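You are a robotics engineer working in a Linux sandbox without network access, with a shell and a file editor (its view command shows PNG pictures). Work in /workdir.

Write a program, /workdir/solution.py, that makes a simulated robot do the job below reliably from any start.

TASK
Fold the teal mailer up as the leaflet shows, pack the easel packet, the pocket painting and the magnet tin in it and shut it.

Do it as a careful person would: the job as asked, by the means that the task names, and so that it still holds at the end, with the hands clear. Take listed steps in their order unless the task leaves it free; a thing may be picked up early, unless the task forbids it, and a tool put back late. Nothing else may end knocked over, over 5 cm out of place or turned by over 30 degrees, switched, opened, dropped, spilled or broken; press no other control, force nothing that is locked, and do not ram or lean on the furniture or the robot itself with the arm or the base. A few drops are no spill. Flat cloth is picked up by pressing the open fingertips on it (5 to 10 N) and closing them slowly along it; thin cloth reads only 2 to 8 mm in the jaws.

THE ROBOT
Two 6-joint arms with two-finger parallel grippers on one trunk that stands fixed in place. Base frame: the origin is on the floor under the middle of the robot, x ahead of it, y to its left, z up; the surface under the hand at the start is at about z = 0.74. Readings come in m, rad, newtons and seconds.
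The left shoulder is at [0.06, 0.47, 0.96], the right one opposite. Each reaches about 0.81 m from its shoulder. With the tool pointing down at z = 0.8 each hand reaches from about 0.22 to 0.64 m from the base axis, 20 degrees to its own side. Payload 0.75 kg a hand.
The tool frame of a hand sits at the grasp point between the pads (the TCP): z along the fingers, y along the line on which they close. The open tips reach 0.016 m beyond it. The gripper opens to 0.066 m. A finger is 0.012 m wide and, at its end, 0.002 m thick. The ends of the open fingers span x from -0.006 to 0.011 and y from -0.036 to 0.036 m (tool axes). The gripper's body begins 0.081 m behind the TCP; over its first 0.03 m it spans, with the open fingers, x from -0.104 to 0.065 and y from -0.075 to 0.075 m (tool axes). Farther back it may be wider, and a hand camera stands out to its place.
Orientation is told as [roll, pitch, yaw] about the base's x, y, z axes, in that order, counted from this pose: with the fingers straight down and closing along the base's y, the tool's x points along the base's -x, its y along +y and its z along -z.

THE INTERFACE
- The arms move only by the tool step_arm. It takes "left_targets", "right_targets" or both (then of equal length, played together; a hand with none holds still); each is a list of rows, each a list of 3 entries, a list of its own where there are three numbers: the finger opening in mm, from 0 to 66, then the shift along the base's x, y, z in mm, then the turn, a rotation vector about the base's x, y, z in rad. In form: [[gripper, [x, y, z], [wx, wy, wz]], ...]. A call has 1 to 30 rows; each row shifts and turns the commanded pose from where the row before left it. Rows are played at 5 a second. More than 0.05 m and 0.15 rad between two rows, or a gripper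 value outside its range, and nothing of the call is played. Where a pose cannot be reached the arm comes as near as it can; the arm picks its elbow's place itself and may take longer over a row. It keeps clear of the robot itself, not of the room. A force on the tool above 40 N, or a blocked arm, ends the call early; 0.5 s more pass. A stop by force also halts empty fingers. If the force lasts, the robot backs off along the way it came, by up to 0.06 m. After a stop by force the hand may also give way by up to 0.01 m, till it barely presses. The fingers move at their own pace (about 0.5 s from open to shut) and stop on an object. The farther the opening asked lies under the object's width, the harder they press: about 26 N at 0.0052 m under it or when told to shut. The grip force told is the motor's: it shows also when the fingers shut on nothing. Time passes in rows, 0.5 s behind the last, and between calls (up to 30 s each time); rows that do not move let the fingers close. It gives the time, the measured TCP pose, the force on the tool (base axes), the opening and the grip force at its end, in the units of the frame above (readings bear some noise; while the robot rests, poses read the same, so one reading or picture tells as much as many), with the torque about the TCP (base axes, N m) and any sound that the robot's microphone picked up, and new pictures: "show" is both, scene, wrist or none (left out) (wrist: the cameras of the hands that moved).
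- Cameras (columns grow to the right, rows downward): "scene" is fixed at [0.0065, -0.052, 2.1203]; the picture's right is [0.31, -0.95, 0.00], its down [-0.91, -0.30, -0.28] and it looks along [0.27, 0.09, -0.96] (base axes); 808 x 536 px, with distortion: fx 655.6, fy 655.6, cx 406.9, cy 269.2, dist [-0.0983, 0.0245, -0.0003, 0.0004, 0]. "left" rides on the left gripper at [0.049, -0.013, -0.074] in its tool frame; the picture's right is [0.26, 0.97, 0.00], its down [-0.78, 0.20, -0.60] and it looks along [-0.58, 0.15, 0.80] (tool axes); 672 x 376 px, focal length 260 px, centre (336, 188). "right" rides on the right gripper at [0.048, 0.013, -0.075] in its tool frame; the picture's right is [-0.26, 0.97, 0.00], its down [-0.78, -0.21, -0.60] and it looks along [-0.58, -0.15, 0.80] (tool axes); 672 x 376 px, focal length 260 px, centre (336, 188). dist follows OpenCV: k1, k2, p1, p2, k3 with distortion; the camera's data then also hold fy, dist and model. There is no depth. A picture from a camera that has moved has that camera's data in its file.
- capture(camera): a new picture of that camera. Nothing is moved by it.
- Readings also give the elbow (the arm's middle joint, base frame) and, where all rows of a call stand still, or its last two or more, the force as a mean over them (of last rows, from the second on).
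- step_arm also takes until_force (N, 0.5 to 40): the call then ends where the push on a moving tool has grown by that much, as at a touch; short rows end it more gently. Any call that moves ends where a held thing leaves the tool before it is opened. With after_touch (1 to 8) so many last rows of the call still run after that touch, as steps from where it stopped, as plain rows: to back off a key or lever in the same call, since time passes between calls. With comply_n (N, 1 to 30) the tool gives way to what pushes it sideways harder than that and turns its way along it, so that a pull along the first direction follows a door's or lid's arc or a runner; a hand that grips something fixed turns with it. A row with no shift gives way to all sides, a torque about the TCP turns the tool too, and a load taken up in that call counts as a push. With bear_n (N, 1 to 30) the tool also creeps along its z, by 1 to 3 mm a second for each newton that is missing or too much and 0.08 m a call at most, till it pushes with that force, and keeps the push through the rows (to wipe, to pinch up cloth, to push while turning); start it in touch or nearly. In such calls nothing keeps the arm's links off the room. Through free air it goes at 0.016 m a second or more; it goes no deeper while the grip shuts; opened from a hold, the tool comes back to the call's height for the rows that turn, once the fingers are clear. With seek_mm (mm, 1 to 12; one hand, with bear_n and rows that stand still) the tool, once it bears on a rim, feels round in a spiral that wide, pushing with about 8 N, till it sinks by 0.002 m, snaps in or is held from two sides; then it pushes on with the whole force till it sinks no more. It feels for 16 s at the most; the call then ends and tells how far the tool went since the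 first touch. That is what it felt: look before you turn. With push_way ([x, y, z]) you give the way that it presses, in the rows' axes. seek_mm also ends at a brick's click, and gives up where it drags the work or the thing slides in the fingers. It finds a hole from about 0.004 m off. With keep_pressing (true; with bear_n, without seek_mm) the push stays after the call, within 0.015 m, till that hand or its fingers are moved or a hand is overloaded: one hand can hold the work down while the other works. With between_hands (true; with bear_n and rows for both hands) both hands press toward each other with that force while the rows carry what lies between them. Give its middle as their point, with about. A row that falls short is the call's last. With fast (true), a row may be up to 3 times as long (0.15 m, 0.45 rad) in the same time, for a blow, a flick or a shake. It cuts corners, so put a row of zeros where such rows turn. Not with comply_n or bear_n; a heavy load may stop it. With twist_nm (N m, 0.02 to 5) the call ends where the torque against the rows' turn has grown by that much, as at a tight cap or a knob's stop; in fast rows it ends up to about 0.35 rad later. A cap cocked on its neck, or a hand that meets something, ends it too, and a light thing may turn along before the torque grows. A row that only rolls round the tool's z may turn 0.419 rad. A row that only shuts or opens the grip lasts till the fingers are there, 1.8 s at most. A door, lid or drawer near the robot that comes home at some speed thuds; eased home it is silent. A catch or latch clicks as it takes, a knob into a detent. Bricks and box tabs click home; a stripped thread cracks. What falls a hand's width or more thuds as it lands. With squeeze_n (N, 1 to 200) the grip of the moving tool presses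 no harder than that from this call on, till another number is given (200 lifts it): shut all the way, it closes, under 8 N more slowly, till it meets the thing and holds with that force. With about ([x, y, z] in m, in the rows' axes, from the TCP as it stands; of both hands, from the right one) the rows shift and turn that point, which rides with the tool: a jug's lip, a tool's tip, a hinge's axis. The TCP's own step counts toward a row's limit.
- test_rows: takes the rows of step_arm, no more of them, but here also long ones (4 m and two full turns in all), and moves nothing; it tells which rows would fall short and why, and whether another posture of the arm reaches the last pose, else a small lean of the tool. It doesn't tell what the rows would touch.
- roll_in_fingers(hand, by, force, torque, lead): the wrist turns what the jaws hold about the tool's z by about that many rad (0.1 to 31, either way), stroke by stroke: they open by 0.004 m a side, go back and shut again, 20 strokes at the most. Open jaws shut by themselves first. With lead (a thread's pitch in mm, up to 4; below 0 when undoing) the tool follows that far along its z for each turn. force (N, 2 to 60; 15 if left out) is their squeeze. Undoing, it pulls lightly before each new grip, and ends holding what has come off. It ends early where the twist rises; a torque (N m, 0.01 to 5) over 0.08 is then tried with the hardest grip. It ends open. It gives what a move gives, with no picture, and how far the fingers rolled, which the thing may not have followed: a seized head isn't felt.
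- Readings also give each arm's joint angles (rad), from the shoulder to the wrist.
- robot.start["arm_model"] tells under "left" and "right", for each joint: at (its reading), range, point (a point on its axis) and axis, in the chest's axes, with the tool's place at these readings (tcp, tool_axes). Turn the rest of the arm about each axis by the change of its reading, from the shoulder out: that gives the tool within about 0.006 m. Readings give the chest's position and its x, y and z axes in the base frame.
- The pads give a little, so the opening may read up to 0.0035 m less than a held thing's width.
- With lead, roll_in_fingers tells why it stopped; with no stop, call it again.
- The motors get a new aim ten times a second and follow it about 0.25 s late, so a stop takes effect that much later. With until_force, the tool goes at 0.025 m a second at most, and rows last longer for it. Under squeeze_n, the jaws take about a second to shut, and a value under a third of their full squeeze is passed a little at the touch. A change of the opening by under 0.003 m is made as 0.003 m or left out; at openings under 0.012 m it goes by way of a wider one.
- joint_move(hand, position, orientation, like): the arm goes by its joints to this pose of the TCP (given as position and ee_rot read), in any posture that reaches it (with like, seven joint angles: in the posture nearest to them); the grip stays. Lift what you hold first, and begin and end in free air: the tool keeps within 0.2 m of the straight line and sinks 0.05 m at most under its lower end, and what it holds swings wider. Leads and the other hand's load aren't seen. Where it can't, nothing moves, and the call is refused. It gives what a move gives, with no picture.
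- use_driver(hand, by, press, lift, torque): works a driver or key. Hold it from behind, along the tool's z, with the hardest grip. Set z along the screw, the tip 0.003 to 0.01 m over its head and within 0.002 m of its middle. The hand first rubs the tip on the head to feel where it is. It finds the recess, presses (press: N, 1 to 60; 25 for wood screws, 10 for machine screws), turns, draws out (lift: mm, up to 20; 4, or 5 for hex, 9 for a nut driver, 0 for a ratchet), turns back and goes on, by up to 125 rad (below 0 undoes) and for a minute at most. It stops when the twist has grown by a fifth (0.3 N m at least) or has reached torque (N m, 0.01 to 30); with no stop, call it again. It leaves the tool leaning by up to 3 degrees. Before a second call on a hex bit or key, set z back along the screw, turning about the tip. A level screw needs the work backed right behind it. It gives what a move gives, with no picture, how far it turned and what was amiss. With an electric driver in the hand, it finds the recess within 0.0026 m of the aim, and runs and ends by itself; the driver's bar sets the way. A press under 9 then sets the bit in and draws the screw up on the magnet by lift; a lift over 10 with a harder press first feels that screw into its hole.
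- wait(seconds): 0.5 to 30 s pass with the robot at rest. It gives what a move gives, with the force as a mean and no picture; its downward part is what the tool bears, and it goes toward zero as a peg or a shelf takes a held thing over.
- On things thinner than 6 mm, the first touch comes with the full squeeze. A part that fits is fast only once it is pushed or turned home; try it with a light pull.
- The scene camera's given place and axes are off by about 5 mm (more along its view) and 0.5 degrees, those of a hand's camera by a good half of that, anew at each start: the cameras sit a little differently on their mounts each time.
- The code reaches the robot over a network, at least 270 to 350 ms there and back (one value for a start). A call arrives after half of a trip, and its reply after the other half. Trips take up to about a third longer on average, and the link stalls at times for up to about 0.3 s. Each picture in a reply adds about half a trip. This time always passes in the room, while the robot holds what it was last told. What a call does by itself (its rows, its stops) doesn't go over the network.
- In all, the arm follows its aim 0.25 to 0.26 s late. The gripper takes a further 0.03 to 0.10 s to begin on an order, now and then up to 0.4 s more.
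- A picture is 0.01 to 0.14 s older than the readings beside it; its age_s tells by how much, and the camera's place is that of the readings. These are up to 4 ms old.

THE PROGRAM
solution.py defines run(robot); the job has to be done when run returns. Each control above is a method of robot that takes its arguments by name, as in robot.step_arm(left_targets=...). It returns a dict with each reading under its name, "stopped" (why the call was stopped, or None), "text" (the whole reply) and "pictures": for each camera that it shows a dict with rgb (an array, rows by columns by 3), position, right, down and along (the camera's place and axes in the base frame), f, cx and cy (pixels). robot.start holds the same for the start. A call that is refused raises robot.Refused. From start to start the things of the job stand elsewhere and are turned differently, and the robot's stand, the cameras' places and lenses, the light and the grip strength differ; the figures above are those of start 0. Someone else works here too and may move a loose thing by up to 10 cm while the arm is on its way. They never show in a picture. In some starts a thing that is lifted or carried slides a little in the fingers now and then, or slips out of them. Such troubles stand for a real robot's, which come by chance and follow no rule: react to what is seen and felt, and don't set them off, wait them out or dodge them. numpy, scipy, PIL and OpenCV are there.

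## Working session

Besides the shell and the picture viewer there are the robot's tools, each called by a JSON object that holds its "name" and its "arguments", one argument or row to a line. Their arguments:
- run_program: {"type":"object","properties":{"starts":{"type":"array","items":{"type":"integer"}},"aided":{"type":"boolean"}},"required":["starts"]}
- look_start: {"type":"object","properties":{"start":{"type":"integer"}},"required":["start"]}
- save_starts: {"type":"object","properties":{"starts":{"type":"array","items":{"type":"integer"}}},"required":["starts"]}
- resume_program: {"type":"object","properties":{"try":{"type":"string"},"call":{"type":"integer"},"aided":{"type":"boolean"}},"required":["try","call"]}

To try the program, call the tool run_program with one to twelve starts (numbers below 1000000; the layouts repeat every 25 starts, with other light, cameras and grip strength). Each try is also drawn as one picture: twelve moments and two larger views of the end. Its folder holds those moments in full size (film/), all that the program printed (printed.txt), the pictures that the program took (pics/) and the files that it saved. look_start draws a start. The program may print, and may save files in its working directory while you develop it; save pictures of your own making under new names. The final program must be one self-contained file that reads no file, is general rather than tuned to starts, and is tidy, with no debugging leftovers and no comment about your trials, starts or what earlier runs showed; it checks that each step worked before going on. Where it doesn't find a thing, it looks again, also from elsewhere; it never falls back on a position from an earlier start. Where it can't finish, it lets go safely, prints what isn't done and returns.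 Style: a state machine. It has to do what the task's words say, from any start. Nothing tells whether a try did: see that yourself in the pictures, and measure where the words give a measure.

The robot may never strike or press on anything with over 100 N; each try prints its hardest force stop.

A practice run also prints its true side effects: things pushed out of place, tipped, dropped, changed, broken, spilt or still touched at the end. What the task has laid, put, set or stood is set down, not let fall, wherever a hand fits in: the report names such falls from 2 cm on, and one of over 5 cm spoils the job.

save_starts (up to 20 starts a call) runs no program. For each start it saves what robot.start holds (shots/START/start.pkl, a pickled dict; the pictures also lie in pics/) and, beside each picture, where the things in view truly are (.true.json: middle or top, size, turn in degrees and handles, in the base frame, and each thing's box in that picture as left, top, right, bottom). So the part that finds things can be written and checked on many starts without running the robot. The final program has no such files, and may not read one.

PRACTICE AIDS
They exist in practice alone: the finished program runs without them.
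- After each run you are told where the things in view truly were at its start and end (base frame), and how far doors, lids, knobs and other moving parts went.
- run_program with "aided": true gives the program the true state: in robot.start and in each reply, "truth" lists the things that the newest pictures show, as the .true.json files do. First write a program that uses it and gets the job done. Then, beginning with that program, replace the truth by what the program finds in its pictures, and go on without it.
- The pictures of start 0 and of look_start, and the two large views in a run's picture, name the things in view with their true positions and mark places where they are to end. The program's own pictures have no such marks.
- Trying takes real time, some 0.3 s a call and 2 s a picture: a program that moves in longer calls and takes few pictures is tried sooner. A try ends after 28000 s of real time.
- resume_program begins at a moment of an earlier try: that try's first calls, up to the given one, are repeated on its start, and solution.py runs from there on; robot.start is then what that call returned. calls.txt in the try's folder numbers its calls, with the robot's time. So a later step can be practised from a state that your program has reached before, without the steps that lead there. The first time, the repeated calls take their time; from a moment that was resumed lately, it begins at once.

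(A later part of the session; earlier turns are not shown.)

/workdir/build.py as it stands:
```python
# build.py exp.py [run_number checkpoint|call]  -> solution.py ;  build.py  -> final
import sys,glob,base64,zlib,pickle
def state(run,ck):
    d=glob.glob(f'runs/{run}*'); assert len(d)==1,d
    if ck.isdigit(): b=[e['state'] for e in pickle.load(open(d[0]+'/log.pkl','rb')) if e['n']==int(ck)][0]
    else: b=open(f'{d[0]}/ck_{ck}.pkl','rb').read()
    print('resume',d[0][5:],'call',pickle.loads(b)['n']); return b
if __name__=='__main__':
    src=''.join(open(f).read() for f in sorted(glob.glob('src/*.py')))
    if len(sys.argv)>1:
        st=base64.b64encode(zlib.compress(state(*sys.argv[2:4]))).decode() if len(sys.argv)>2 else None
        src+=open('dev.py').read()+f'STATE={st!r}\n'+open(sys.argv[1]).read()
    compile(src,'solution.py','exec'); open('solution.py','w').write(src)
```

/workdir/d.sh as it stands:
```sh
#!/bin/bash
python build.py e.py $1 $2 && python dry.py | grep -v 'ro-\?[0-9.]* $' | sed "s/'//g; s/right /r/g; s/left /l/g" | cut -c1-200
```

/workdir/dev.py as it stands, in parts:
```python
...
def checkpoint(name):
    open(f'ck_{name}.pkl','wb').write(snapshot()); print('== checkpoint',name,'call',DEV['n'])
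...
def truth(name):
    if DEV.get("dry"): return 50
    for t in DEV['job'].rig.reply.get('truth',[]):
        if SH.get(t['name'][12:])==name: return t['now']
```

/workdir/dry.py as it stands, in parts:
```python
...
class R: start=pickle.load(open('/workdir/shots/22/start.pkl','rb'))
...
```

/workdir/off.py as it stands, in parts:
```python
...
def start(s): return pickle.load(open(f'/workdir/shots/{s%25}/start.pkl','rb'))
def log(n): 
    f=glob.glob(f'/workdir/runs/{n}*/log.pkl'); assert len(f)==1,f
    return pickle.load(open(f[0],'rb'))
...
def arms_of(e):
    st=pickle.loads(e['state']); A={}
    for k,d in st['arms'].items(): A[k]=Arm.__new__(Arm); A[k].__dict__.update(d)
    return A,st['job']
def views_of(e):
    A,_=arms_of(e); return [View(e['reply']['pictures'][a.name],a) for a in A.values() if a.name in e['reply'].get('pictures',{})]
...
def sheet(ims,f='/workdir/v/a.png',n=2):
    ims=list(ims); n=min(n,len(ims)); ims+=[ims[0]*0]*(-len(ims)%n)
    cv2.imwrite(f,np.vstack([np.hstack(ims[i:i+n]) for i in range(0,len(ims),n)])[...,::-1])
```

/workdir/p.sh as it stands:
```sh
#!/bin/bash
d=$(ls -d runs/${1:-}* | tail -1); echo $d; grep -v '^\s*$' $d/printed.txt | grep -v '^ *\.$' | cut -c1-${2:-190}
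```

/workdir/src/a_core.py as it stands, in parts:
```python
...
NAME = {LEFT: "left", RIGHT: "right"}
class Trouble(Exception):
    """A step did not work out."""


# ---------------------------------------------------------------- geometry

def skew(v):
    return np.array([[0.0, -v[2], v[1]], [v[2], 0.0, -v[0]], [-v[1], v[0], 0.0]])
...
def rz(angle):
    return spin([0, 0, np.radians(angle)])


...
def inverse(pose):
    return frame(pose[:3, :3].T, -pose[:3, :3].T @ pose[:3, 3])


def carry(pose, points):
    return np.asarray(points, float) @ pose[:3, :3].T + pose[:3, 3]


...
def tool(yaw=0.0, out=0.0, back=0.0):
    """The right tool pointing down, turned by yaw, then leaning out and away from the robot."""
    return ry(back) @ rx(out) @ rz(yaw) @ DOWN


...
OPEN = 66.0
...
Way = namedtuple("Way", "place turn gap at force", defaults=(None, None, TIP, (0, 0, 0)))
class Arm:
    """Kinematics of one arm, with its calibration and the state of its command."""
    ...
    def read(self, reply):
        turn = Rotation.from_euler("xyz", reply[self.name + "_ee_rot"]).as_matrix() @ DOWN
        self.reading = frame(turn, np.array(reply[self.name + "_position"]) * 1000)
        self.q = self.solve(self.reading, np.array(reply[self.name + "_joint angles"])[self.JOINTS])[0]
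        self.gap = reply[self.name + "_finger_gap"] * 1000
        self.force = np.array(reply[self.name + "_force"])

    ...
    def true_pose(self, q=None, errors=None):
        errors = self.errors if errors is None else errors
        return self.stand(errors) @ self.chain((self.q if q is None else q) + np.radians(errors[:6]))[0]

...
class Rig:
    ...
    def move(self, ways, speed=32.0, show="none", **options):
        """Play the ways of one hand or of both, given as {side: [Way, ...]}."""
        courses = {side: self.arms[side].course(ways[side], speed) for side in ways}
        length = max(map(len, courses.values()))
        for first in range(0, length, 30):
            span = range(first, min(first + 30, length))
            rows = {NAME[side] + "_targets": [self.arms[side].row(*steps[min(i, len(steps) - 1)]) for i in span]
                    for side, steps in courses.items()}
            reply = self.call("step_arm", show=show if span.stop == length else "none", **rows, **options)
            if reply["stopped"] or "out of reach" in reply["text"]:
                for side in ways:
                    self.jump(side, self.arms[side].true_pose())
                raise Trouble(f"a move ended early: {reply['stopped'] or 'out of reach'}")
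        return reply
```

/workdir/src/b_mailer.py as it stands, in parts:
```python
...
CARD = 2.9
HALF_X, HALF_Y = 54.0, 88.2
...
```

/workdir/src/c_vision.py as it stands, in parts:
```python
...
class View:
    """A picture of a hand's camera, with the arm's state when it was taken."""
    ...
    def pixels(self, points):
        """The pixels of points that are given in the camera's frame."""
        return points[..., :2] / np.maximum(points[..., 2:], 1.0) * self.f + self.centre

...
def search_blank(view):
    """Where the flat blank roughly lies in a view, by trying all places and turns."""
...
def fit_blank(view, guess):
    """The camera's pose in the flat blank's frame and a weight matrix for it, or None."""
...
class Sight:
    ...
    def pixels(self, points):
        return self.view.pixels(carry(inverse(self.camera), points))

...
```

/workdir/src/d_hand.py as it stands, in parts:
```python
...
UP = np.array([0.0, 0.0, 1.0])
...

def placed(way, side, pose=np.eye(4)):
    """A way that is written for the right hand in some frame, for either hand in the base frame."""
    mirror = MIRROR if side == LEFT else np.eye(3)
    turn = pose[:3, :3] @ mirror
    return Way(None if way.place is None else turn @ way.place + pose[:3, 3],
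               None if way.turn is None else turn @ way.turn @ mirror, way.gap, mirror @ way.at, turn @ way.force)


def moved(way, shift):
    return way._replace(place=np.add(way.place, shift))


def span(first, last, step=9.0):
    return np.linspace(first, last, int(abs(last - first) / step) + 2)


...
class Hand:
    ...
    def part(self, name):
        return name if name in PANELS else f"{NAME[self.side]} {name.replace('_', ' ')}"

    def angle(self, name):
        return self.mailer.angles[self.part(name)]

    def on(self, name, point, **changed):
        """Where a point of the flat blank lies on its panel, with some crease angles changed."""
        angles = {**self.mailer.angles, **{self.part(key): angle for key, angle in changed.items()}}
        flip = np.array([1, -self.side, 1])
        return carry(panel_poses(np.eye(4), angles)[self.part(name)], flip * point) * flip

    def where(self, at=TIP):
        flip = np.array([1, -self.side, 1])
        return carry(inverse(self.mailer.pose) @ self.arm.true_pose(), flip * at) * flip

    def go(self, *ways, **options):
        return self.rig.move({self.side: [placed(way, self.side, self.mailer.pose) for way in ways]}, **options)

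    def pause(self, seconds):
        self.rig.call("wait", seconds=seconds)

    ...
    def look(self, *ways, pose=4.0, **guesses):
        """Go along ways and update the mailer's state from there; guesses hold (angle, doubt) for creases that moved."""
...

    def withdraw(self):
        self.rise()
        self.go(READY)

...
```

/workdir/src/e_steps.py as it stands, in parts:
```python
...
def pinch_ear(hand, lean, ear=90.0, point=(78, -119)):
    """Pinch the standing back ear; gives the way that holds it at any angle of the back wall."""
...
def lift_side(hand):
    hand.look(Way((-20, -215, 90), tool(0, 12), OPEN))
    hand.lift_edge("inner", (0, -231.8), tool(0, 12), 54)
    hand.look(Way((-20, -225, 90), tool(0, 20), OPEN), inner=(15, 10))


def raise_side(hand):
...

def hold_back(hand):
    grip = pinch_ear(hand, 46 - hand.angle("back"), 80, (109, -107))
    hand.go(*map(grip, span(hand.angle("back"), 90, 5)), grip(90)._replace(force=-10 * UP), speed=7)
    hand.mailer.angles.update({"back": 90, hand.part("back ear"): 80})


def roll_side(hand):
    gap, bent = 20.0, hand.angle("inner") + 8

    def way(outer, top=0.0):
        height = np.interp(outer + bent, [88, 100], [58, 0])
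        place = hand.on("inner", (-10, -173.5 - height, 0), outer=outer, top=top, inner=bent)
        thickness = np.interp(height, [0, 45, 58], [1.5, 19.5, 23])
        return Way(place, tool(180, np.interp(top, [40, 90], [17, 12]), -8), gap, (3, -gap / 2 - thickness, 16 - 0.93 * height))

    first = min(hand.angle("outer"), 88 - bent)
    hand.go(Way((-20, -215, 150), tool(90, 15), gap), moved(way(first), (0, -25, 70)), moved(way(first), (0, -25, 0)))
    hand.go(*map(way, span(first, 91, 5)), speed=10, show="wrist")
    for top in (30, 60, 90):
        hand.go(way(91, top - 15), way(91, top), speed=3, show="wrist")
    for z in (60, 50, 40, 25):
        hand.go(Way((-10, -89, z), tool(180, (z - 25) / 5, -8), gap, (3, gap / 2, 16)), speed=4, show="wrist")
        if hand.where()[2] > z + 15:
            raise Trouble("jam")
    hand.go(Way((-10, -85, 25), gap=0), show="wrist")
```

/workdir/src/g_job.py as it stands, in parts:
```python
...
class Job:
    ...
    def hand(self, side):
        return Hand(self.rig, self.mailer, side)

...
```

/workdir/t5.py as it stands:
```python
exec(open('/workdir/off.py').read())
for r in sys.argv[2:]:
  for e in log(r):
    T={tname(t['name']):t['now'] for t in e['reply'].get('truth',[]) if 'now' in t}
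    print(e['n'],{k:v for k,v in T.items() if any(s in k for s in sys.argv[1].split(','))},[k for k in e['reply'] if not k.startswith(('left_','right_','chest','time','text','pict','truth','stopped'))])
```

View /workdir/start0/pics/000_scene.png

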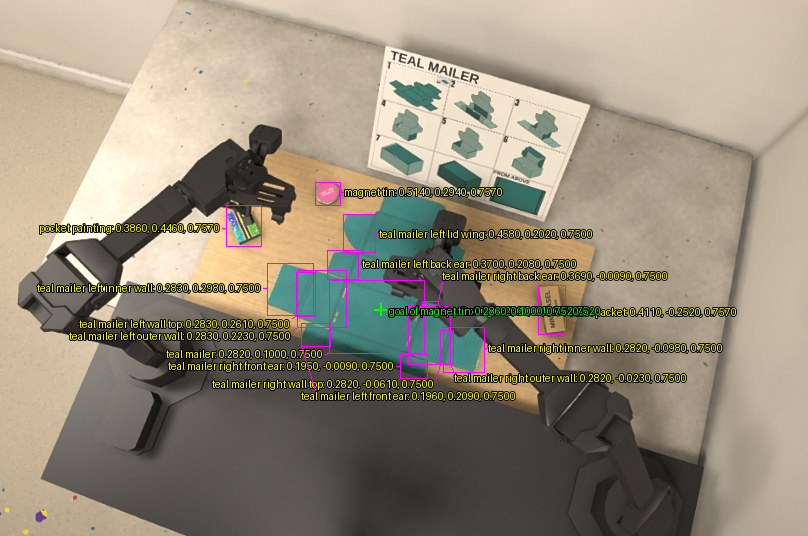

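```bash
cd /workdir && for r in 039 040 041 042; do ./p.sh $r 170; done; python t5.py "right top,right inner,right outer,right back ear,right front ear" 039 041
```

```text
runs/039_start22
153 t401 r(-9,-73,14) e(1,-2,-2) F(0,0,2) g35.7 | M(367,-6)y4 RI=60 RFe=92 RO=90 LBe=78 RT=98 LFe=97 F=87  
154 t403 r(-10,-74,14) e(0,0,-1) F(4,7,-2) g30.0 | M(367,-6)y4 RI=63  
155 t404 r(-9,-76,15) e(1,1,0) F(2,5,0) g25.4 | M(367,-6)y4 RI=74 RFe=90 RT=91  
156 t406 r(-9,-80,15) e(1,0,0) F(4,6,1) g18.3 | M(367,-6)y4 RI=96 RT=76  
157 t408 r(-9,-84,15) e(1,0,0) F(1,3,0) g8.3 | M(367,-6)y4 RI=110 RT=70  
== checkpoint rolled call 157
158 t409 r(-10,-85,16) e(0,-1,1) F(2,3,-2) g40.3 | M(367,-6)y4 B=91  
runs/040_start22
159 t411 r(-31,-109,128) e(-1,1,-2) F(3,4,-1) g66.0 | M(367,-6)y4 LBe=78 LFe=97 RT=69 B=91 RFe=90 RI=109  
   see (367,-8)y4 RFE=95[90] RT=70~10 RI=110~10
160 t414 r(-8,-84,86) e(0,1,-2) F(0,-2,2) g0.0 | M(367,-6)y4 RO=90 RBe=90  
161 t415 r(-10,-86,75) e(-2,-1,2) F(-4,-5,15) g0.0 | M(367,-6)y4  
162 t416 r(-10,-86,75) e(-2,-1,2) F(-4,-5,18) g0.0 | M(367,-6)y4  
163 t417 r(-10,-86,75) e(-2,-1,2) F(-2,-2,27) g0.0 | M(367,-6)y4  
== checkpoint pressed call 163
164 t419 r(-10,-84,98) e(-2,1,0) F(1,0,-4) g0.0 | M(367,-6)y4  
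165 t420 l(35,88,52) e(-1,2,-1) F(1,0,4) g1.8 | M(367,-6)y3  
166 t421 l(35,89,49) e(-1,4,-4) F(0,0,2) g29.8 | M(366,-7)y3  
167 t423 l(-5,99,90) e(0,1,-2) F(2,-4,-2) g29.8 | M(366,-7)y3  
== checkpoint free call 167
runs/041_start22
158 t410 r(-9,-84,15) e(1,0,0) F(6,8,3) g8.3 | M(367,-6)y4 RFe=90 RO=90 RI=110 LBe=78 RT=70 RBe=90 LFe=97 F=86  
69.7 110.4
159 t411 r(-9,-84,15) e(1,0,0) F(6,9,8) g8.3 | M(367,-6)y4  
69.7 110.4
160 t412 r(-9,-84,15) e(1,0,0) F(6,9,9) g8.3 | M(367,-6)y4  
69.8 110.3
161 t414 r(-9,-84,15) e(1,0,0) F(5,6,6) g8.3 | M(367,-6)y4  
69.8 110.3
162 t415 r(-13,-89,12) e(-3,-5,-3) F(0,0,-2) g40.3 | M(367,-6)y4  
69.3 109.5
runs/042_start22
157 t408 r(-10,-80,15) e(0,4,0) F(4,9,0) g18.1 | M(367,-6)y4 RFe=90 RO=89 RI=96 LBe=78 RT=75 RBe=90 LFe=97 F=86  
75.4 96.0 2.7
158 t410 r(-11,-80,10) e(-1,4,3) F(0,2,13) g17.2 | M(367,-6)y4 RI=99 RT=73  
73.4 99.4 6.8
159 t412 r(-12,-83,5) e(-2,2,-2) F(0,2,4) g25.4 | M(367,-6)y4  
73.2 99.5 1.1
160 t413 r(-12,-83,35) e(-2,1,0) F(0,1,-2) g25.1 | M(367,-7)y4  
73.2 99.6 0.1
161 t415 r(-12,-83,36) e(-2,1,1) F(-1,0,0) g13.5 | M(367,-7)y4  
72.7 100.4 7.7
162 t418 r(-9,-82,19) e(1,2,4) F(-1,0,16) g15.4 | M(367,-7)y4 RI=101  
72.5 101.0 10.3
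163 t419 r(-14,-88,7) e(-4,-3,-8) F(-1,0,1) g30.2 | M(367,-7)y4  
72.3 101.2 0.1
153 {'right inner': 59.6, 'right front ear': 91.9, 'right outer': 90.0, 'right top': 98.2} ["right joints allow a turn about the tool's z of"]
154 {'right inner': 62.6, 'right front ear': 91.7, 'right outer': 89.9, 'right top': 98.1} ["right joints allow a turn about the tool's z of"]
155 {'right inner': 73.5, 'right front ear': 89.8, 'right outer': 89.2, 'right top': 90.9} ["right joints allow a turn about the tool's z of"]
156 {'right front ear': 89.8, 'right inner': 95.6, 'right outer': 89.3, 'right top': 75.6} ["right joints allow a turn about the tool's z of"]
157 {'right front ear': 89.5, 'right outer': 90.0, 'right inner': 110.4, 'right top': 69.7} ["right joints allow a turn about the tool's z of"]
158 {'right front ear': 89.5, 'right outer': 89.9, 'right inner': 109.4, 'right top': 69.4} ["right joints allow a turn about the tool's z of"]
158 {'right front ear': 89.5, 'right outer': 90.0, 'right inner': 110.4, 'right top': 69.7, 'right back ear': 89.5} ["right joints allow a turn about the tool's z of"]
159 {'right front ear': 89.5, 'right outer': 90.0, 'right inner': 110.4, 'right top': 69.7, 'right back ear': 89.5} ["right joints allow a turn about the tool's z of"]
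160 {'right front ear': 89.5, 'right outer': 90.0, 'right inner': 110.3, 'right top': 69.8, 'right back ear': 89.5} ["right joints allow a turn about the tool's z of"]
161 {'right front ear': 89.5, 'right outer': 90.0, 'right inner': 110.3, 'right top': 69.8, 'right back ear': 89.5} ["right joints allow a turn about the tool's z of"]
162 {'right front ear': 89.5, 'right outer': 89.9, 'right inner': 109.5, 'right back ear': 89.5, 'right top': 69.3} ["right joints allow a turn about the tool's z of"]
```

```bash
cd /workdir && cat > t6.py <<'EOF'
exec(open('/workdir/off.py').read())
# rectify floor from flat-blank calibration pictures
L=log('010'); ims=[]
A,job=arms_of(L[-1])
for e in L:
    for v in views_of(e):
        v.arm=A[v.arm.side]
        g=search_blank(v)
        if g is None: continue
        f=fit_blank(v,g)
        if not f: continue
        cam=f[0]
        s=v.arm.side
        x,y=np.meshgrid(np.arange(-60,60,.2),s*np.arange(72,96,.2))
        px=v.pixels(carry(inverse(cam),np.dstack([x,y,0*x+CARD])))
        im=cv2.remap(v.rgb,px[...,0].astype('f4'),px[...,1].astype('f4'),cv2.INTER_CUBIC)
        for yy in (75,80,85,90): cv2.line(im,(0,int((yy-72)*5)),(30,int((yy-72)*5)),(255,0,0)); cv2.line(im,(280,int((yy-72)*5)),(320,int((yy-72)*5)),(255,0,0))
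        cv2.putText(im,f"{e['n']} {cam[:3,3].round()}",(330,12),0,.4,(255,255,0)); ims.append(im)
sheet(ims[:12])
EOF
python t6.py
```

```text
Traceback (most recent call last):
  File "/workdir/t6.py", line 4, in <module>
    A,job=arms_of(L[-1])
          ~~~~~~~^^^^^^^
  File "<string>", line 12, in arms_of
KeyError: 'state'
```

View /workdir/v/a.png

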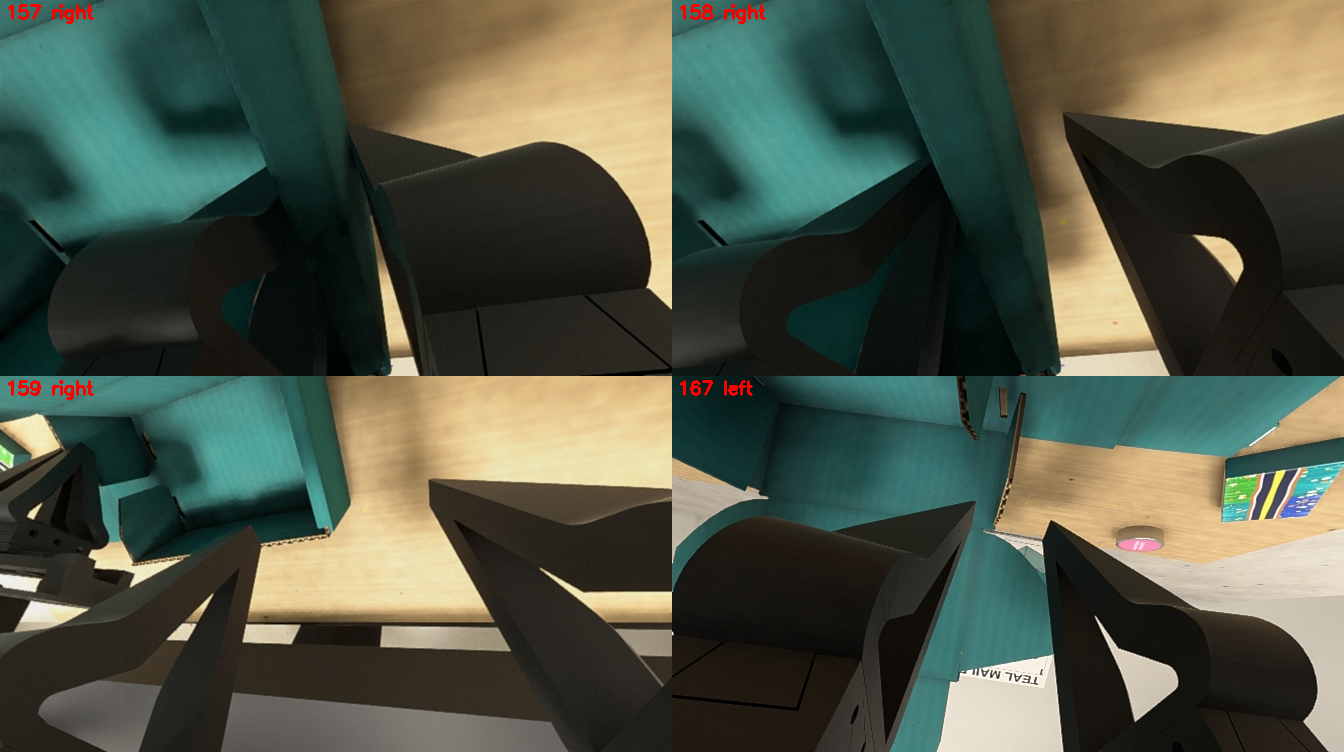

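```bash
cd /workdir && cat > t6.py <<'EOF'
exec(open('/workdir/off.py').read())
L=log('010'); ims=[]; S=start(22)
for e in L:
    r=e['reply']
    for s in NAME:
        if NAME[s] not in r.get('pictures',{}): continue
        a=Arm(s,S); a.read(r); v=View(r['pictures'][NAME[s]],a)
        g=search_blank(v)
        if g is None: continue
        f=fit_blank(v,g)
        if not f: continue
        cam=f[0]
        x,y=np.meshgrid(np.arange(-60,60,.2),s*np.arange(72,96,.2))
        px=v.pixels(carry(inverse(cam),np.dstack([x,y,0*x+CARD])))
        im=cv2.remap(v.rgb,px[...,0].astype('f4'),px[...,1].astype('f4'),cv2.INTER_CUBIC)
        for yy in (75,80,85,90): cv2.line(im,(0,int((yy-72)*5)),(30,int((yy-72)*5)),(255,0,0)); cv2.line(im,(280,int((yy-72)*5)),(320,int((yy-72)*5)),(255,0,0))
        cv2.putText(im,f"{cam[:3,3].round()}",(330,12),0,.4,(255,255,0)); ims.append(im)
sheet(ims[:10])
EOF
python t6.py
```

```text
(no output)
```

View /workdir/v/a.png

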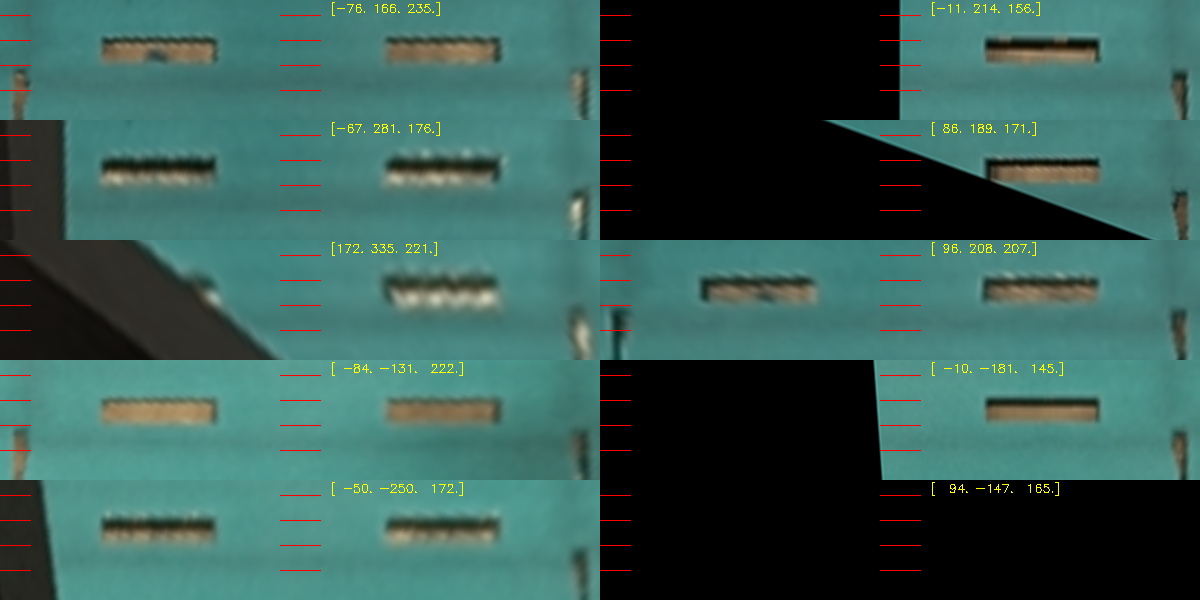

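```bash
cd /workdir && cat > e.py <<'EOF'
def experiment(job,L,R):
    T=tool(180,0,-8)
    def go(*w,**k):
        try: R.go(*w,**k)
        except Trouble as t: print(t)
        print('    ',truth('RO'),truth('RT'),truth('RI'),job.rig.reply['right_gripper_force'])
    for sq in (3,7,13):
        go(Way(None,gap=0),Way(None),Way(None),squeeze_n=sq)
        go(Way((-10,-84.5,9),T,0,force=-sq*1.5*UP),speed=1.5)
        if truth('RT')>80: break
        go(Way(None,gap=25),squeeze_n=200); go(Way((-10,-84.5,22))); go(Way(None,gap=0))
    go(Way(None,gap=30),squeeze_n=200,show='wrist')
    go(Way((-10,-84.5,95),T,30),Way((0,-81,90),tool(90,0,0),50),show='wrist')
    for f in (0,8,16,28): go(Way((0,-80,73),tool(90,0,0),50,force=-f*UP),speed=3)
    go(Way((0,-81,90)),show='wrist')
EOF
./d.sh 039 157 | tail -8
```

```text
176 go r[ -0. -80.  73.] ro-0.7 {hands: 27, fing/lid: 2, fing/rwing: 2, rail/lid: 0, rail/flap: 0, rail/rwing: 0}
     50 50 50 0.0
177 go r[ -0. -80.  73.] ro-0.7 {hands: 27, fing/lid: 2, fing/rwing: 2, rail/lid: 0, rail/flap: 0, rail/rwing: 0}
     50 50 50 0.0
178 go r[ -0. -80.  73.] ro-0.7 {hands: 27, fing/lid: 2, fing/rwing: 2, rail/lid: 0, rail/flap: 0, rail/rwing: 0}
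     50 50 50 0.0
179 go r[ -0. -81.  90.] ro-0.7 {hands: 30, fing/lid: 2, fing/flap: 2, fing/rwing: 2, rail/lid: 3, rail/flap: 0, rail/rwing: 9}
     50 50 50 0.0
```

{"name": "resume_program", "arguments": {
  "try": "039_start22",
  "call": 157,
  "aided": true
}}

```text
start 22: the program ran to its end; ended at 443 s after 23 calls; force stops 1, the hardest at 40 N; side effects: order box left back ear is still touched; picture: runs/043_start22/film.png
truly, at the start (base frame, m): teal mailer middle [0.333, -0.018, 0.75], turned -90.0 degrees; easel packet middle [0.39, -0.38, 0.757], turned 93.0 degrees; teal mailer inside top [0.337, -0.018, 0.752], turned -90.0 degrees; pocket painting middle [0.419, 0.272, 0.757], turned -141.0 degrees; magnet tin middle [0.556, 0.252, 0.757], turned -159.0 degrees; teal mailer right wall top middle [0.334, -0.179, 0.75], turned to -0.0 degrees (shut 90.0, open 0.0); teal mailer right outer wall middle [0.334, -0.141, 0.75], turned to 0.0 degrees (shut 90.0, open 0.0); teal mailer right inner wall middle [0.335, -0.216, 0.75], turned to -0.0 degrees (shut 90.0, open 0.0); teal mailer right back ear middle [0.421, -0.126, 0.75], turned to 0.0 degrees (shut 90.0, open 0.0); teal mailer right front ear middle [0.247, -0.128, 0.75], turned to -0.0 degrees (shut 90.0, open 0.0); teal mailer right lid wing middle [0.509, -0.119, 0.75], turned to 0.0 degrees (shut 90.0, open 0.0); teal mailer back wall middle [0.422, -0.017, 0.75], turned to -0.0 degrees (shut 90.0, open 0.0); packing board middle [0.413, -0.017, 0.744], turned -90.0 degrees; teal mailer left inner wall middle [0.331, 0.18, 0.75], turned to -0.0 degrees (shut 90.0, open 0.0); teal mailer left wall top middle [0.332, 0.143, 0.75], turned to -0.0 degrees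 (shut 90.0, open 0.0); teal mailer left outer wall middle [0.332, 0.105, 0.75], turned to 0.0 degrees (shut 90.0, open 0.0)
truly, at the end (base frame, m): teal mailer middle [0.375, -0.012, 0.751], turned -80.0 degrees; teal mailer inside top [0.379, -0.012, 0.752], turned -80.0 degrees; pocket painting middle [0.419, 0.271, 0.757], turned -141.0 degrees; magnet tin middle [0.556, 0.252, 0.757], turned -159.0 degrees; teal mailer left back ear middle [0.39, 0.084, 0.783], turned to 71.7 degrees (shut 90.0, open 0.0); teal mailer right wall top middle [0.39, -0.096, 0.82], turned to 93.9 degrees (shut 90.0, open 0.0); teal mailer right front ear middle [0.359, -0.101, 0.785], turned to 89.5 degrees (shut 90.0, open 0.0); teal mailer right inner wall middle [0.389, -0.092, 0.786], turned to 85.5 degrees (shut 90.0, open 0.0); teal mailer right outer wall middle [0.39, -0.099, 0.786], turned to 89.6 degrees (shut 90.0, open 0.0); teal mailer left lid wing middle [0.412, 0.098, 0.872], turned to 0.0 degrees (shut 90.0, open 0.0); teal mailer left front ear middle [0.33, 0.064, 0.784], turned to 96.5 degrees (shut 90.0, open 0.0); teal mailer left outer wall middle [0.354, 0.109, 0.751], turned to 0.3 degrees (shut 90.0, open 0.0); teal mailer right back ear middle [0.419, -0.091, 0.784], turned to 89.5 degrees (shut 90.0, open 0.0); teal mailer right lid wing middle [0.446, -0.104, 0.872], turned to 0.0 degrees (shut 90.0, open 0.0); teal mailer front wall middle [0.321, -0.022, 0.785], turned to 88.1 degrees (shut 90.0, open 0.0); teal mailer left wall top middle [0.348, 0.146, 0.751], turned to 0.0 degrees (shut 90.0, open 0.0)
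truly, parts that move: teal mailer right wall top turns from 90 (shut) to 0 (open) degrees: -0 at the start, -0 to 94.9 on the way, 93.9 at the end; teal mailer right outer wall turns from 90 (shut) to 0 (open) degrees: 0 at the start, 0 to 90 on the way, 89.6 at the end; teal mailer right inner wall turns from 90 (shut) to 0 (open) degrees: -0 at the start, -0 to 110.4 on the way, 85.5 at the end; teal mailer right back ear turns from 90 (shut) to 0 (open) degrees: 0 at the start, 0 to 89.5 on the way, 89.5 at the end; teal mailer right front ear turns from 90 (shut) to 0 (open) degrees: -0 at the start, -0 to 89.5 on the way, 89.5 at the end; teal mailer right lid wing turns from 90 (shut) to 0 (open) degrees: 0 at the start, 0 to 0 on the way, 0 at the end; teal mailer back wall turns from 90 (shut) to 0 (open) degrees: -0 at the start, -0 to 91.1 on the way, 90.4 at the end; teal mailer left inner wall turns from 90 (shut) to 0 (open) degrees: -0 at the start, -0 to -0 on the way, -0 at the end
9.7 81.1 98.2 0.1
176 t439 r(-2,-79,73) e(-2,1,0) F(-2,1,5) g50.0 | M(377,-11)y10  
     89.7 81.1 98.2 0.1
177 t440 r(-2,-78,72) e(-2,2,-1) F(0,1,11) g50.0 | M(377,-11)y10  
     89.9 81.1 98.2 0.0
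178 t441 r(-3,-79,71) e(-3,1,-2) F(-1,2,15) g50.4 | M(377,-11)y10 RT=92 RI=88  
     89.6 92.1 88.3 0.5
179 t442 r(-2,-79,70) e(-2,1,-3) F(2,4,28) g50.0 | M(377,-11)y10 RT=95 RI=86  
     89.7 94.9 85.5 0.1
180 t443 r(-6,-81,74) e(-6,0,-16) F(3,5,-1) g50.3 | M(375,-12)y10  
     89.6 93.9 85.5 0.0
                                                                                                                                                                                                                                                                                                                                                                                                                                                                                                                                                                                                                                                                                                                                                                                                                                                                                                                                                                                                                                                                                                                                                                                                                                                                                                                                                                                                                                                                                                                                                                                                                                                                                                                                                                                                                                                                                                                                                                                                                                                                                .
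```

```bash
cd /workdir && ./p.sh
```

```text
runs/043_start22
158 t410 r(-9,-84,16) e(1,0,1) F(1,3,1) g8.3 | M(367,-6)y4 RO=90 RI=110 LBe=78 RT=70 LFe=97 F=86 B=91  
     90.0 69.7 110.4 24.8
159 t411 r(-9,-84,15) e(1,0,6) F(-3,-4,20) g8.3 | M(367,-6)y4  
     90.0 70.1 110.0 24.8
160 t412 r(-12,-87,5) e(-2,-2,-4) F(0,0,6) g25.1 | M(367,-6)y4 RI=106 RT=73  
     89.8 72.8 106.4 0.0
161 t414 r(-10,-84,22) e(0,0,0) F(-1,0,-2) g25.3 | M(367,-6)y4  
     89.8 73.1 106.0 0.0
162 t415 r(-10,-84,23) e(0,0,1) F(0,0,0) g8.3 | M(367,-6)y4  
     90.0 73.9 106.3 32.9
163 t416 r(-10,-84,23) e(0,0,1) F(1,0,0) g8.8 | M(367,-6)y4  
     89.9 73.9 106.2 9.0
164 t419 r(-10,-84,7) e(0,0,-2) F(2,4,10) g9.3 | M(367,-6)y4 RI=104 RT=76  
     89.8 76.3 103.9 6.9
165 t420 r(-11,-89,5) e(-1,-5,-4) F(-1,-1,5) g24.8 | M(367,-6)y4 RI=102  
     89.8 77.1 102.2 0.1
166 t421 r(-9,-86,22) e(1,-1,0) F(0,0,-3) g25.1 | M(367,-6)y4  
     89.7 77.1 102.1 0.0
167 t423 r(-8,-85,23) e(2,0,1) F(2,1,0) g8.3 | M(367,-7)y4  
     89.8 77.3 103.0 32.7
168 t424 r(-9,-85,23) e(1,0,1) F(0,0,0) g8.6 | M(367,-7)y4  
     89.8 77.3 103.0 14.3
169 t427 r(-8,-85,9) e(2,0,0) F(3,4,19) g9.2 | M(367,-7)y4 RT=79  
     89.8 79.1 101.2 13.6
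170 t428 r(-11,-88,5) e(-1,-4,-4) F(1,0,-2) g17.7 | M(367,-7)y4 RI=99  ['heard: click, click', 'stopped in row 1 (right hand): the force on the tool passed its limit at 40 N (the readings ar
171 t429 r(-9,-87,5) e(1,1,0) F(1,1,0) g17.5 | M(367,-7)y4 F=88  
a move ended early: stopped in row 1 (right hand): the force on the tool passed its limit at 40 N (the readings are from after the stop); the commanded pose is now the measured one
     89.7 80.2 99.1 0.1
172 t430 r(-9,-84,23) e(1,1,1) F(0,-1,-3) g25.5 | M(367,-7)y4  
     89.7 80.2 99.1 0.0
173 t431 r(-10,-84,24) e(0,1,2) F(2,1,0) g8.3 | M(367,-6)y4 RT=81  
     90.0 81.1 99.3 33.1
174 t432 r(-9,-82,24) e(1,2,2) F(2,2,-3) g30.2 | M(367,-6)y4  
     89.7 81.1 98.2 0.1
175 t437 r(-2,-79,91) e(-2,2,1) F(-4,-3,0) g50.3 | M(376,-10)y9 LBe=72 RFe=90  
     89.7 81.1 98.2 0.1
176 t439 r(-2,-79,73) e(-2,1,0) F(-2,1,5) g50.0 | M(377,-11)y10  
     89.7 81.1 98.2 0.1
177 t440 r(-2,-78,72) e(-2,2,-1) F(0,1,11) g50.0 | M(377,-11)y10  
     89.9 81.1 98.2 0.0
178 t441 r(-3,-79,71) e(-3,1,-2) F(-1,2,15) g50.4 | M(377,-11)y10 RT=92 RI=88  
     89.6 92.1 88.3 0.5
179 t442 r(-2,-79,70) e(-2,1,-3) F(2,4,28) g50.0 | M(377,-11)y10 RT=95 RI=86  
     89.7 94.9 85.5 0.1
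180 t443 r(-6,-81,74) e(-6,0,-16) F(3,5,-1) g50.3 | M(375,-12)y10  
     89.6 93.9 85.5 0.0
```

```bash
cd /workdir
python - <<'EOF'
import re
s=open('src/e_steps.py').read()
i=s.index('def hold_back')
s=s[:i]+'''def hold_back(hand):
    grip = pinch_ear(hand, 46 - hand.angle("back"), 80, (109, -107))
    hand.go(*map(grip, span(hand.angle("back"), 90, 5)), grip(90)._replace(force=-10 * UP), speed=7)
    hand.mailer.angles.update({"back": 90, hand.part("back ear"): 80})


def release_back(hand):
    def way(ear, gap=0.0, rise=0.0):
        turn = rz(80 - ear) @ first
        return Way(hinge + rz(80 - ear) @ (hand.where() - hinge) - rise * turn[:, 2], turn, gap)

    hand.go(Way(None))
    first, hinge = hand.turn(), np.array([HALF_X, -85, 0])
    hand.go(way(90), way(100), speed=5)
    hand.go(way(100, 25))
    hand.go(way(90, 25, 45), speed=15)
    hand.look(BESIDE, back=(86, 4), back_ear=(90, 8))


def roll_side(hand):
    gap, bent = 20.0, hand.angle("inner") + 8

    def way(outer, top=0.0):
        height = np.interp(outer + bent, [88, 100], [58, 0])
        place = hand.on("inner", (-10, -173.5 - height, 0), outer=outer, top=top, inner=bent)
        thickness = np.interp(height, [0, 45, 58], [1.5, 19.5, 23])
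        return Way(place, tool(180, np.interp(top, [40, 90], [17, 12]), -8), gap, (3, -gap / 2 - thickness, 16 - 0.93 * height))

    def astride(z, gap, out=0.0):
        return Way((-10, -89, z), tool(180, out, -8), gap, (3, max(gap, 9) / 2, 16))

    first = min(hand.angle("outer"), 88 - bent)
    hand.go(Way((-20, -215, 150), tool(90, 15), gap), moved(way(first), (0, -25, 70)), moved(way(first), (0, -25, 0)))
    hand.go(*map(way, span(first, 91, 5)), speed=10)
    hand.go(*[way(91, top) for top in span(15, 90, 16)], speed=3, show="wrist")
    hand.go(astride(55, 22, 6), astride(45, 26, 4), astride(30, 34), astride(16, 38), speed=4)
    hand.squeeze(*[astride(16, gap) for gap in (33, 28, 23, 18, 13, 0)])
    hand.go(Way(None, gap=25))
    hand.go(Way((*hand.where()[:2], 95)))
    hand.mailer.angles.update({hand.part(name): 90.0 for name in ("outer", "top", "inner", "front ear", "back ear")})


def press_ridge(hand):
    way = Way((-5, -81, 73), tool(90, 5, -22), 0)
    hand.look(Way((-25, -100, 100), tool(150, 10, -20), OPEN))
    hand.go(moved(way, (-5, 0, 15)))
    reply = hand.go(way, *[way._replace(force=-force * UP) for force in (8, 16, 22)], speed=4)
    hand.go(way, moved(way, (-8, 0, 25)), speed=10)
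    return "click" in reply["text"]


def hold_wall(hand):
    way = Way((-22, -85, 50), tool(0, 0, -44), 40)
    hand.look(moved(way, way.turn[:, 2] * -55))
    hand.go(way, speed=15)
    hand.go(way._replace(gap=0))
    hand.go(way._replace(gap=0, force=-8 * UP))


def release_wall(hand):
    hand.go(Way(None))
    hand.go(Way(None, gap=36))
    hand.go(Way(hand.where() - hand.turn()[:, 2] * 55), speed=15)
'''
open('src/e_steps.py','w').write(s)
s=open('src/d_hand.py').read()
s=s.replace('''    def go(self,''','''    def turn(self):
        flip = np.diag([1, -self.side, 1])
        return flip @ (inverse(self.mailer.pose) @ self.arm.true_pose())[:3, :3] @ flip

    def squeeze(self, *ways):
        """Shut the jaws along ways; card that gives way in them must not count as lost."""
        try:
            self.go(*ways, speed=1.5)
        except Slip:
            self.go(ways[-1])

    def go(self,''').replace('''

def placed''','''BESIDE = Way((-50, -190, 120), tool(0, 15, -25), OPEN)


def placed''',1)
open('src/d_hand.py','w').write(s)
s=open('src/a_core.py').read()
s=s.replace('''    """A step did not work out."""
''','''    """A step did not work out."""


class Slip(Trouble):
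    """What the jaws held has left them."""
''').replace('''                raise Trouble(f"a move ended early: {reply['stopped'] or 'out of reach'}")''','''                reason = reply["stopped"] or "out of reach"
                raise (Slip if "left the tool" in reason else Trouble)(f"a move ended early: {reason}")''')
open('src/a_core.py','w').write(s)
EOF
grep -h "left the tool" runs/*/printed.txt | cut -c1-400 | head -3; sed -n 5,14p src/d_hand.py
cat > e.py <<'EOF'
def experiment(job,L,R):
    job.mailer.angles.update({R.part(name): 90.0 for name in ("outer", "top", "inner", "front ear", "back ear")})
    R.go(Way((*R.where()[:2], 95)))
    print(press_ridge(R))
    hold_wall(R)
    release_back(L)
    checkpoint('rheld')
    lift_side(L)
    raise_side(L)
    checkpoint('lside')
    roll_side(L)
    print(press_ridge(L))
    checkpoint('locked')
EOF
./d.sh 039 158
```

```text
170 t447 r(-3,-72,30) e(6,1,4) F(-1,0,1) g34.0 | M(364,5)y2 RI=127 RFe=90 RT=22  ['stopped in row 5 (right hand): the held thing left the tool; the commanded pose is now the measured one']
<run_path>.Trouble: a move ended early: stopped in row 5 (right hand): the held thing left the tool; the commanded pose is now the measured one
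MIRROR = np.diag([1.0, -1.0, 1.0])
TCP = (0.0, 0.0, 0.0)
UP = np.array([0.0, 0.0, 1.0])
READY = Way((-70, -150, 135), tool(0, 15, 8), OPEN)
BESIDE = Way((-50, -190, 120), tool(0, 15, -25), OPEN)


def placed(way, side, pose=np.eye(4)):
    """A way that is written for the right hand in some frame, for either hand in the base frame."""
    mirror = MIRROR if side == LEFT else np.eye(3)
resume 039_start22 call 158
159 go r[-10. -85.  95.] ro-2.2 {hands: 34}
162 press_ridge r[ -5. -81.  73.] ro-0.3 {hands: 29}
163 press_ridge r[-13. -81.  98.] ro-0.3 {hands: 29}
False
165 hold_wall r[-22. -85.  50.] ro2.1 {fing/front: 0}
166 hold_wall r[-22. -85.  50.] ro2.1 {fing/front: 0, fing/rfront ear: 1, fing/router: 0, fing/rtop: 0, fing/rinner: 0}
167 hold_wall r[-22. -85.  50.] ro2.1 {fing/front: 0, fing/rfront ear: 1, fing/router: 0, fing/rtop: 0, fing/rinner: 0}
168 release_back l[34. 88. 53.] ro1.9 {d405/flap: 8}
169 release_back l[35. 81. 53.] ro2.0 {hands: 19, d405/flap: 2, cam/front: 6}
170 release_back l[37. 75. 53.] ro1.9 {hands: 20, d405/flap: 0, cam/front: 4}
171 release_back l[ 9. 73. 86.] ro1.9 {hands: 4, d405/flap: 10}
== rheld
177 lift_side l[ -0. 191.  49.] ro1.0 {d405/lwing: 8}
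181 raise_side l[ -0.  52. 123.] ro0.5 {fing/linner: 1}
== lside
187 roll_side l[-10.  70.  16.] ro-2.0 {hands: 8}
188 roll_side l[-10.  85.  16.] ro-2.0 {hands: 12, fing/lfront ear: 0}
189 roll_side l[-10.  85.  16.] ro-2.0 {hands: 22}
190 roll_side l[-10.  85.  95.] ro-2.0 {hands: 21}
192 press_ridge l[-10.  81.  88.] ro-0.2 {hands: 33}
193 press_ridge l[-5. 81. 73.] ro-0.2 {hands: 20}
194 press_ridge l[-13.  81.  98.] ro-0.2 {hands: 20}
False
== locked
```

```bash
cd /workdir && python - <<'EOF'
s=open('src/e_steps.py').read()
i=s.index('def release_back'); j=s.index('def roll_side')
s=s[:i]+'''def right_back_ear(hand, last=106):
    def way(angle):
        return Way(hand.on("back_ear", (95, -122, -3.5), back_ear=angle), tool(0, 25, -30), 0)

    first = hand.angle("back_ear") - 20
    hand.go(moved(way(first), (-20, -25, 35)), way(first))
    hand.go(*map(way, span(first, last)), speed=6)
    hand.pause(1)
    hand.go(moved(way(60), (-20, -25, 35)), speed=15)
    hand.look(BESIDE, back_ear=(90, 8))


'''+s[j:]
s=s.replace("astride(55, 22, 6), astride(45, 26, 4), astride(30, 34), astride(16, 38), speed=4","astride(55, 22, 8), astride(45, 26, 8), astride(30, 34, 8), astride(16, 38, 8), speed=4")
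s=s.replace("astride(16, gap) for gap in","astride(16, gap, gap / 5) for gap in")
s=s.replace("Way((-22, -85, 50), tool(0, 0, -44), 40)","Way((-10, -85, 53), tool(0, 0, -46), 40)")
i=s.index('def release_wall')
s=s[:i]
open('src/e_steps.py','w').write(s.rstrip()+'\n')
s=open('src/d_hand.py').read()
s=s.replace('''    def withdraw(self):''','''    def unpinch(self, gap=30.0):
        self.go(Way(None))
        self.go(Way(None, gap=gap))
        self.go(Way(self.where() - 50 * self.turn()[:, 2]), speed=15)

    def withdraw(self):''')
open('src/d_hand.py','w').write(s)
s=open('e.py').read()
s=s.replace("    release_back(L)\n","    L.unpinch(); L.look(BESIDE,back=(86,4),back_ear=(80,8)); right_back_ear(L)\n")
open('e.py','w').write(s)
EOF
./d.sh 039 158
```

```text
resume 039_start22 call 158
159 go r[-10. -85.  95.] ro-2.2 {hands: 34}
162 press_ridge r[ -5. -81.  73.] ro-0.3 {hands: 29}
163 press_ridge r[-13. -81.  98.] ro-0.3 {hands: 29}
False
166 hold_wall r[-10. -85.  53.] ro2.2 {fing/rfront ear: 1, fing/router: 0, fing/rtop: 0, fing/rinner: 0}
167 hold_wall r[-10. -85.  53.] ro2.2 {fing/rfront ear: 1, fing/router: 0, fing/rtop: 0, fing/rinner: 0}
168 unpinch l[34. 88. 53.] ro1.9 {d405/flap: 8}
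169 unpinch l[34. 88. 53.] ro1.9 {d405/flap: 8}
172 right_back_ear l[ 27. 108.  44.] ro2.4 {WRIST%: 15}
173 right_back_ear l[20. 80. 45.] ro2.2 {WRIST%: 15}
174 right_back_ear l[  7. 133.  79.] ro2.1 {WRIST%: 16}
175 right_back_ear l[-50. 190. 120.] ro1.5 {WRIST%: 24}
== rheld
180 lift_side l[ -0. 191.  49.] ro1.0 {d405/lwing: 8}
184 raise_side l[ -0.  52. 123.] ro0.5 {fing/linner: 1}
== lside
190 roll_side l[-10.  70.  19.] ro-2.1 {hands: 21}
191 roll_side l[-10.  85.  16.] ro-2.0 {hands: 20, fing/lfront ear: 0}
192 roll_side l[-10.  85.  16.] ro-2.0 {hands: 20}
193 roll_side l[-10.  85.  95.] ro-2.0 {hands: 20}
195 press_ridge l[-10.  81.  88.] ro-0.2 {hands: 33}
196 press_ridge l[-5. 81. 73.] ro-0.2 {hands: 18}
197 press_ridge l[-13.  81.  98.] ro-0.2 {hands: 18}
False
== locked
```

```bash
cd /workdir && sed -i 's/back_ear=angle), tool(0, 25, -30), 0)/back_ear=angle), tool(-30, 10, -25), 0)/; s/(95, -122, -3.5)/(95, -122, -4.5)/' src/e_steps.py && sed -i 's/tool(0, 15, -25), OPEN)/tool(0, 10, -15), OPEN)/' src/d_hand.py && ./d.sh 039 158 | sed -n 8,14p
```

```text
168 unpinch l[34. 88. 53.] ro1.9 {d405/flap: 8}
169 unpinch l[34. 88. 53.] ro1.9 {d405/flap: 8}
== rheld
180 lift_side l[ -0. 191.  49.] ro1.0 {d405/lwing: 8}
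184 raise_side l[ -0.  52. 123.] ro0.5 {fing/linner: 1}
== lside
190 roll_side l[-10.  70.  19.] ro-2.1 {hands: 21}
```

{"name": "resume_program", "arguments": {
  "try": "039_start22",
  "call": 158,
  "aided": true
}}

```text
start 22: the program ran to its end; ended at 515 s after 43 calls; force stops 0; side effects: order box right side is still touched; order box right inner is still touched; picture: runs/044_start22/film.png
truly, at the start (base frame, m): teal mailer middle [0.333, -0.018, 0.75], turned -90.0 degrees; easel packet middle [0.39, -0.38, 0.757], turned 93.0 degrees; teal mailer inside top [0.337, -0.018, 0.752], turned -90.0 degrees; pocket painting middle [0.419, 0.272, 0.757], turned -141.0 degrees; magnet tin middle [0.556, 0.252, 0.757], turned -159.0 degrees; teal mailer right wall top middle [0.334, -0.179, 0.75], turned to -0.0 degrees (shut 90.0, open 0.0); teal mailer right outer wall middle [0.334, -0.141, 0.75], turned to 0.0 degrees (shut 90.0, open 0.0); teal mailer right inner wall middle [0.335, -0.216, 0.75], turned to -0.0 degrees (shut 90.0, open 0.0); teal mailer right back ear middle [0.421, -0.126, 0.75], turned to 0.0 degrees (shut 90.0, open 0.0); teal mailer right front ear middle [0.247, -0.128, 0.75], turned to -0.0 degrees (shut 90.0, open 0.0); teal mailer right lid wing middle [0.509, -0.119, 0.75], turned to 0.0 degrees (shut 90.0, open 0.0); teal mailer back wall middle [0.422, -0.017, 0.75], turned to -0.0 degrees (shut 90.0, open 0.0); packing board middle [0.413, -0.017, 0.744], turned -90.0 degrees; teal mailer left inner wall middle [0.331, 0.18, 0.75], turned to -0.0 degrees (shut 90.0, open 0.0); teal mailer left wall top middle [0.332, 0.143, 0.75], turned to -0.0 degrees (shut 90.0, open 0.0); teal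 mailer left outer wall middle [0.332, 0.105, 0.75], turned to 0.0 degrees (shut 90.0, open 0.0)
truly, at the end (base frame, m): teal mailer middle [0.37, -0.006, 0.75], turned -87.0 degrees; easel packet middle [0.391, -0.38, 0.757], turned 93.0 degrees; pocket painting middle [0.42, 0.272, 0.757], turned -141.0 degrees; magnet tin middle [0.557, 0.252, 0.757], turned -159.0 degrees; teal mailer right wall top middle [0.375, -0.091, 0.821], turned to 68.6 degrees (shut 90.0, open 0.0); teal mailer right front ear middle [0.343, -0.093, 0.785], turned to 89.6 degrees (shut 90.0, open 0.0); teal mailer right inner wall middle [0.375, -0.088, 0.788], turned to 111.4 degrees (shut 90.0, open 0.0); teal mailer right outer wall middle [0.375, -0.095, 0.785], turned to 90.0 degrees (shut 90.0, open 0.0); teal mailer left inner wall middle [0.365, 0.094, 0.826], turned to 58.4 degrees (shut 90.0, open 0.0); teal mailer right back ear middle [0.41, -0.089, 0.787], turned to 89.6 degrees (shut 90.0, open 0.0); teal mailer left front ear middle [0.333, 0.077, 0.785], turned to 89.4 degrees (shut 90.0, open 0.0); teal mailer left wall top middle [0.363, 0.124, 0.808], turned to 43.6 degrees (shut 90.0, open 0.0); teal mailer left outer wall middle [0.364, 0.103, 0.778], turned to 51.3 degrees (shut 90.0, open 0.0); teal mailer left lid wing middle [0.437, 0.1, 0.87], turned to 0.0 degrees (shut 90.0, open 0.0); teal mailer left back ear middle [0.401, 0.08, 0.787], turned to 89.4 degrees (shut 90.0, open 0.0); teal mailer front wall middle [0.314, -0.01, 0.785], turned to 85.8 degrees (shut 90.0, open 0.0)
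truly, parts that move: teal mailer right wall top turns from 90 (shut) to 0 (open) degrees: -0 at the start, -0 to 69.5 on the way, 68.6 at the end; teal mailer right outer wall turns from 90 (shut) to 0 (open) degrees: 0 at the start, 0 to 90.3 on the way, 90 at the end; teal mailer right inner wall turns from 90 (shut) to 0 (open) degrees: -0 at the start, -0 to 111.5 on the way, 111.4 at the end; teal mailer right back ear turns from 90 (shut) to 0 (open) degrees: 0 at the start, 0 to 89.9 on the way, 89.6 at the end; teal mailer right front ear turns from 90 (shut) to 0 (open) degrees: -0 at the start, -0 to 89.9 on the way, 89.6 at the end; teal mailer right lid wing turns from 90 (shut) to 0 (open) degrees: 0 at the start, 0 to 0 on the way, 0 at the end; teal mailer back wall turns from 90 (shut) to 0 (open) degrees: -0 at the start, -0 to 91.1 on the way, 81.6 at the end; teal mailer left inner wall turns from 90 (shut) to 0 (open) degrees: -0 at the start, -0 to 109.1 on the way, 58.4 at the end
 LI=104 LT=68  
197 t506 l(-7,82,96) e(1,-1,1) F(1,-2,-2) g25.9 | M(370,-7)y3 LI=58 LT=44 LO=51  
198 t507 l(-25,101,99) e(0,1,-1) F(4,-4,-2) g65.8 | M(370,-7)y3  
   see (371,-10)y3 LO=89[51] LT=90[44] LI=90[58] RT=90[69] RI=90[111]
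199 t511 l(-10,81,88) e(0,0,0) F(-2,5,1) g0.0 | M(370,-7)y3  
200 t513 l(-5,77,75) e(0,-4,2) F(1,-1,20) g0.0 | M(370,-7)y3 LI=73 LO=54 LBe=93  
201 t515 l(-12,80,101) e(1,-1,3) F(0,-1,-3) g0.0 | M(370,-6)y3 LI=58 LO=51 LBe=89  
False
== checkpoint locked call 201
                                                                                                                                                                                                                                                                                                                                                                                                                                                                                                                                                                                                                                                                                                                                                                                                                                                                                                                                                                                                                                                                                                                                                                                                                                                                                                                                                                                                                                                                                                                                                                                                                                                                                                                                                                                                                                                                                                                                                                                                                                                                                .
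```

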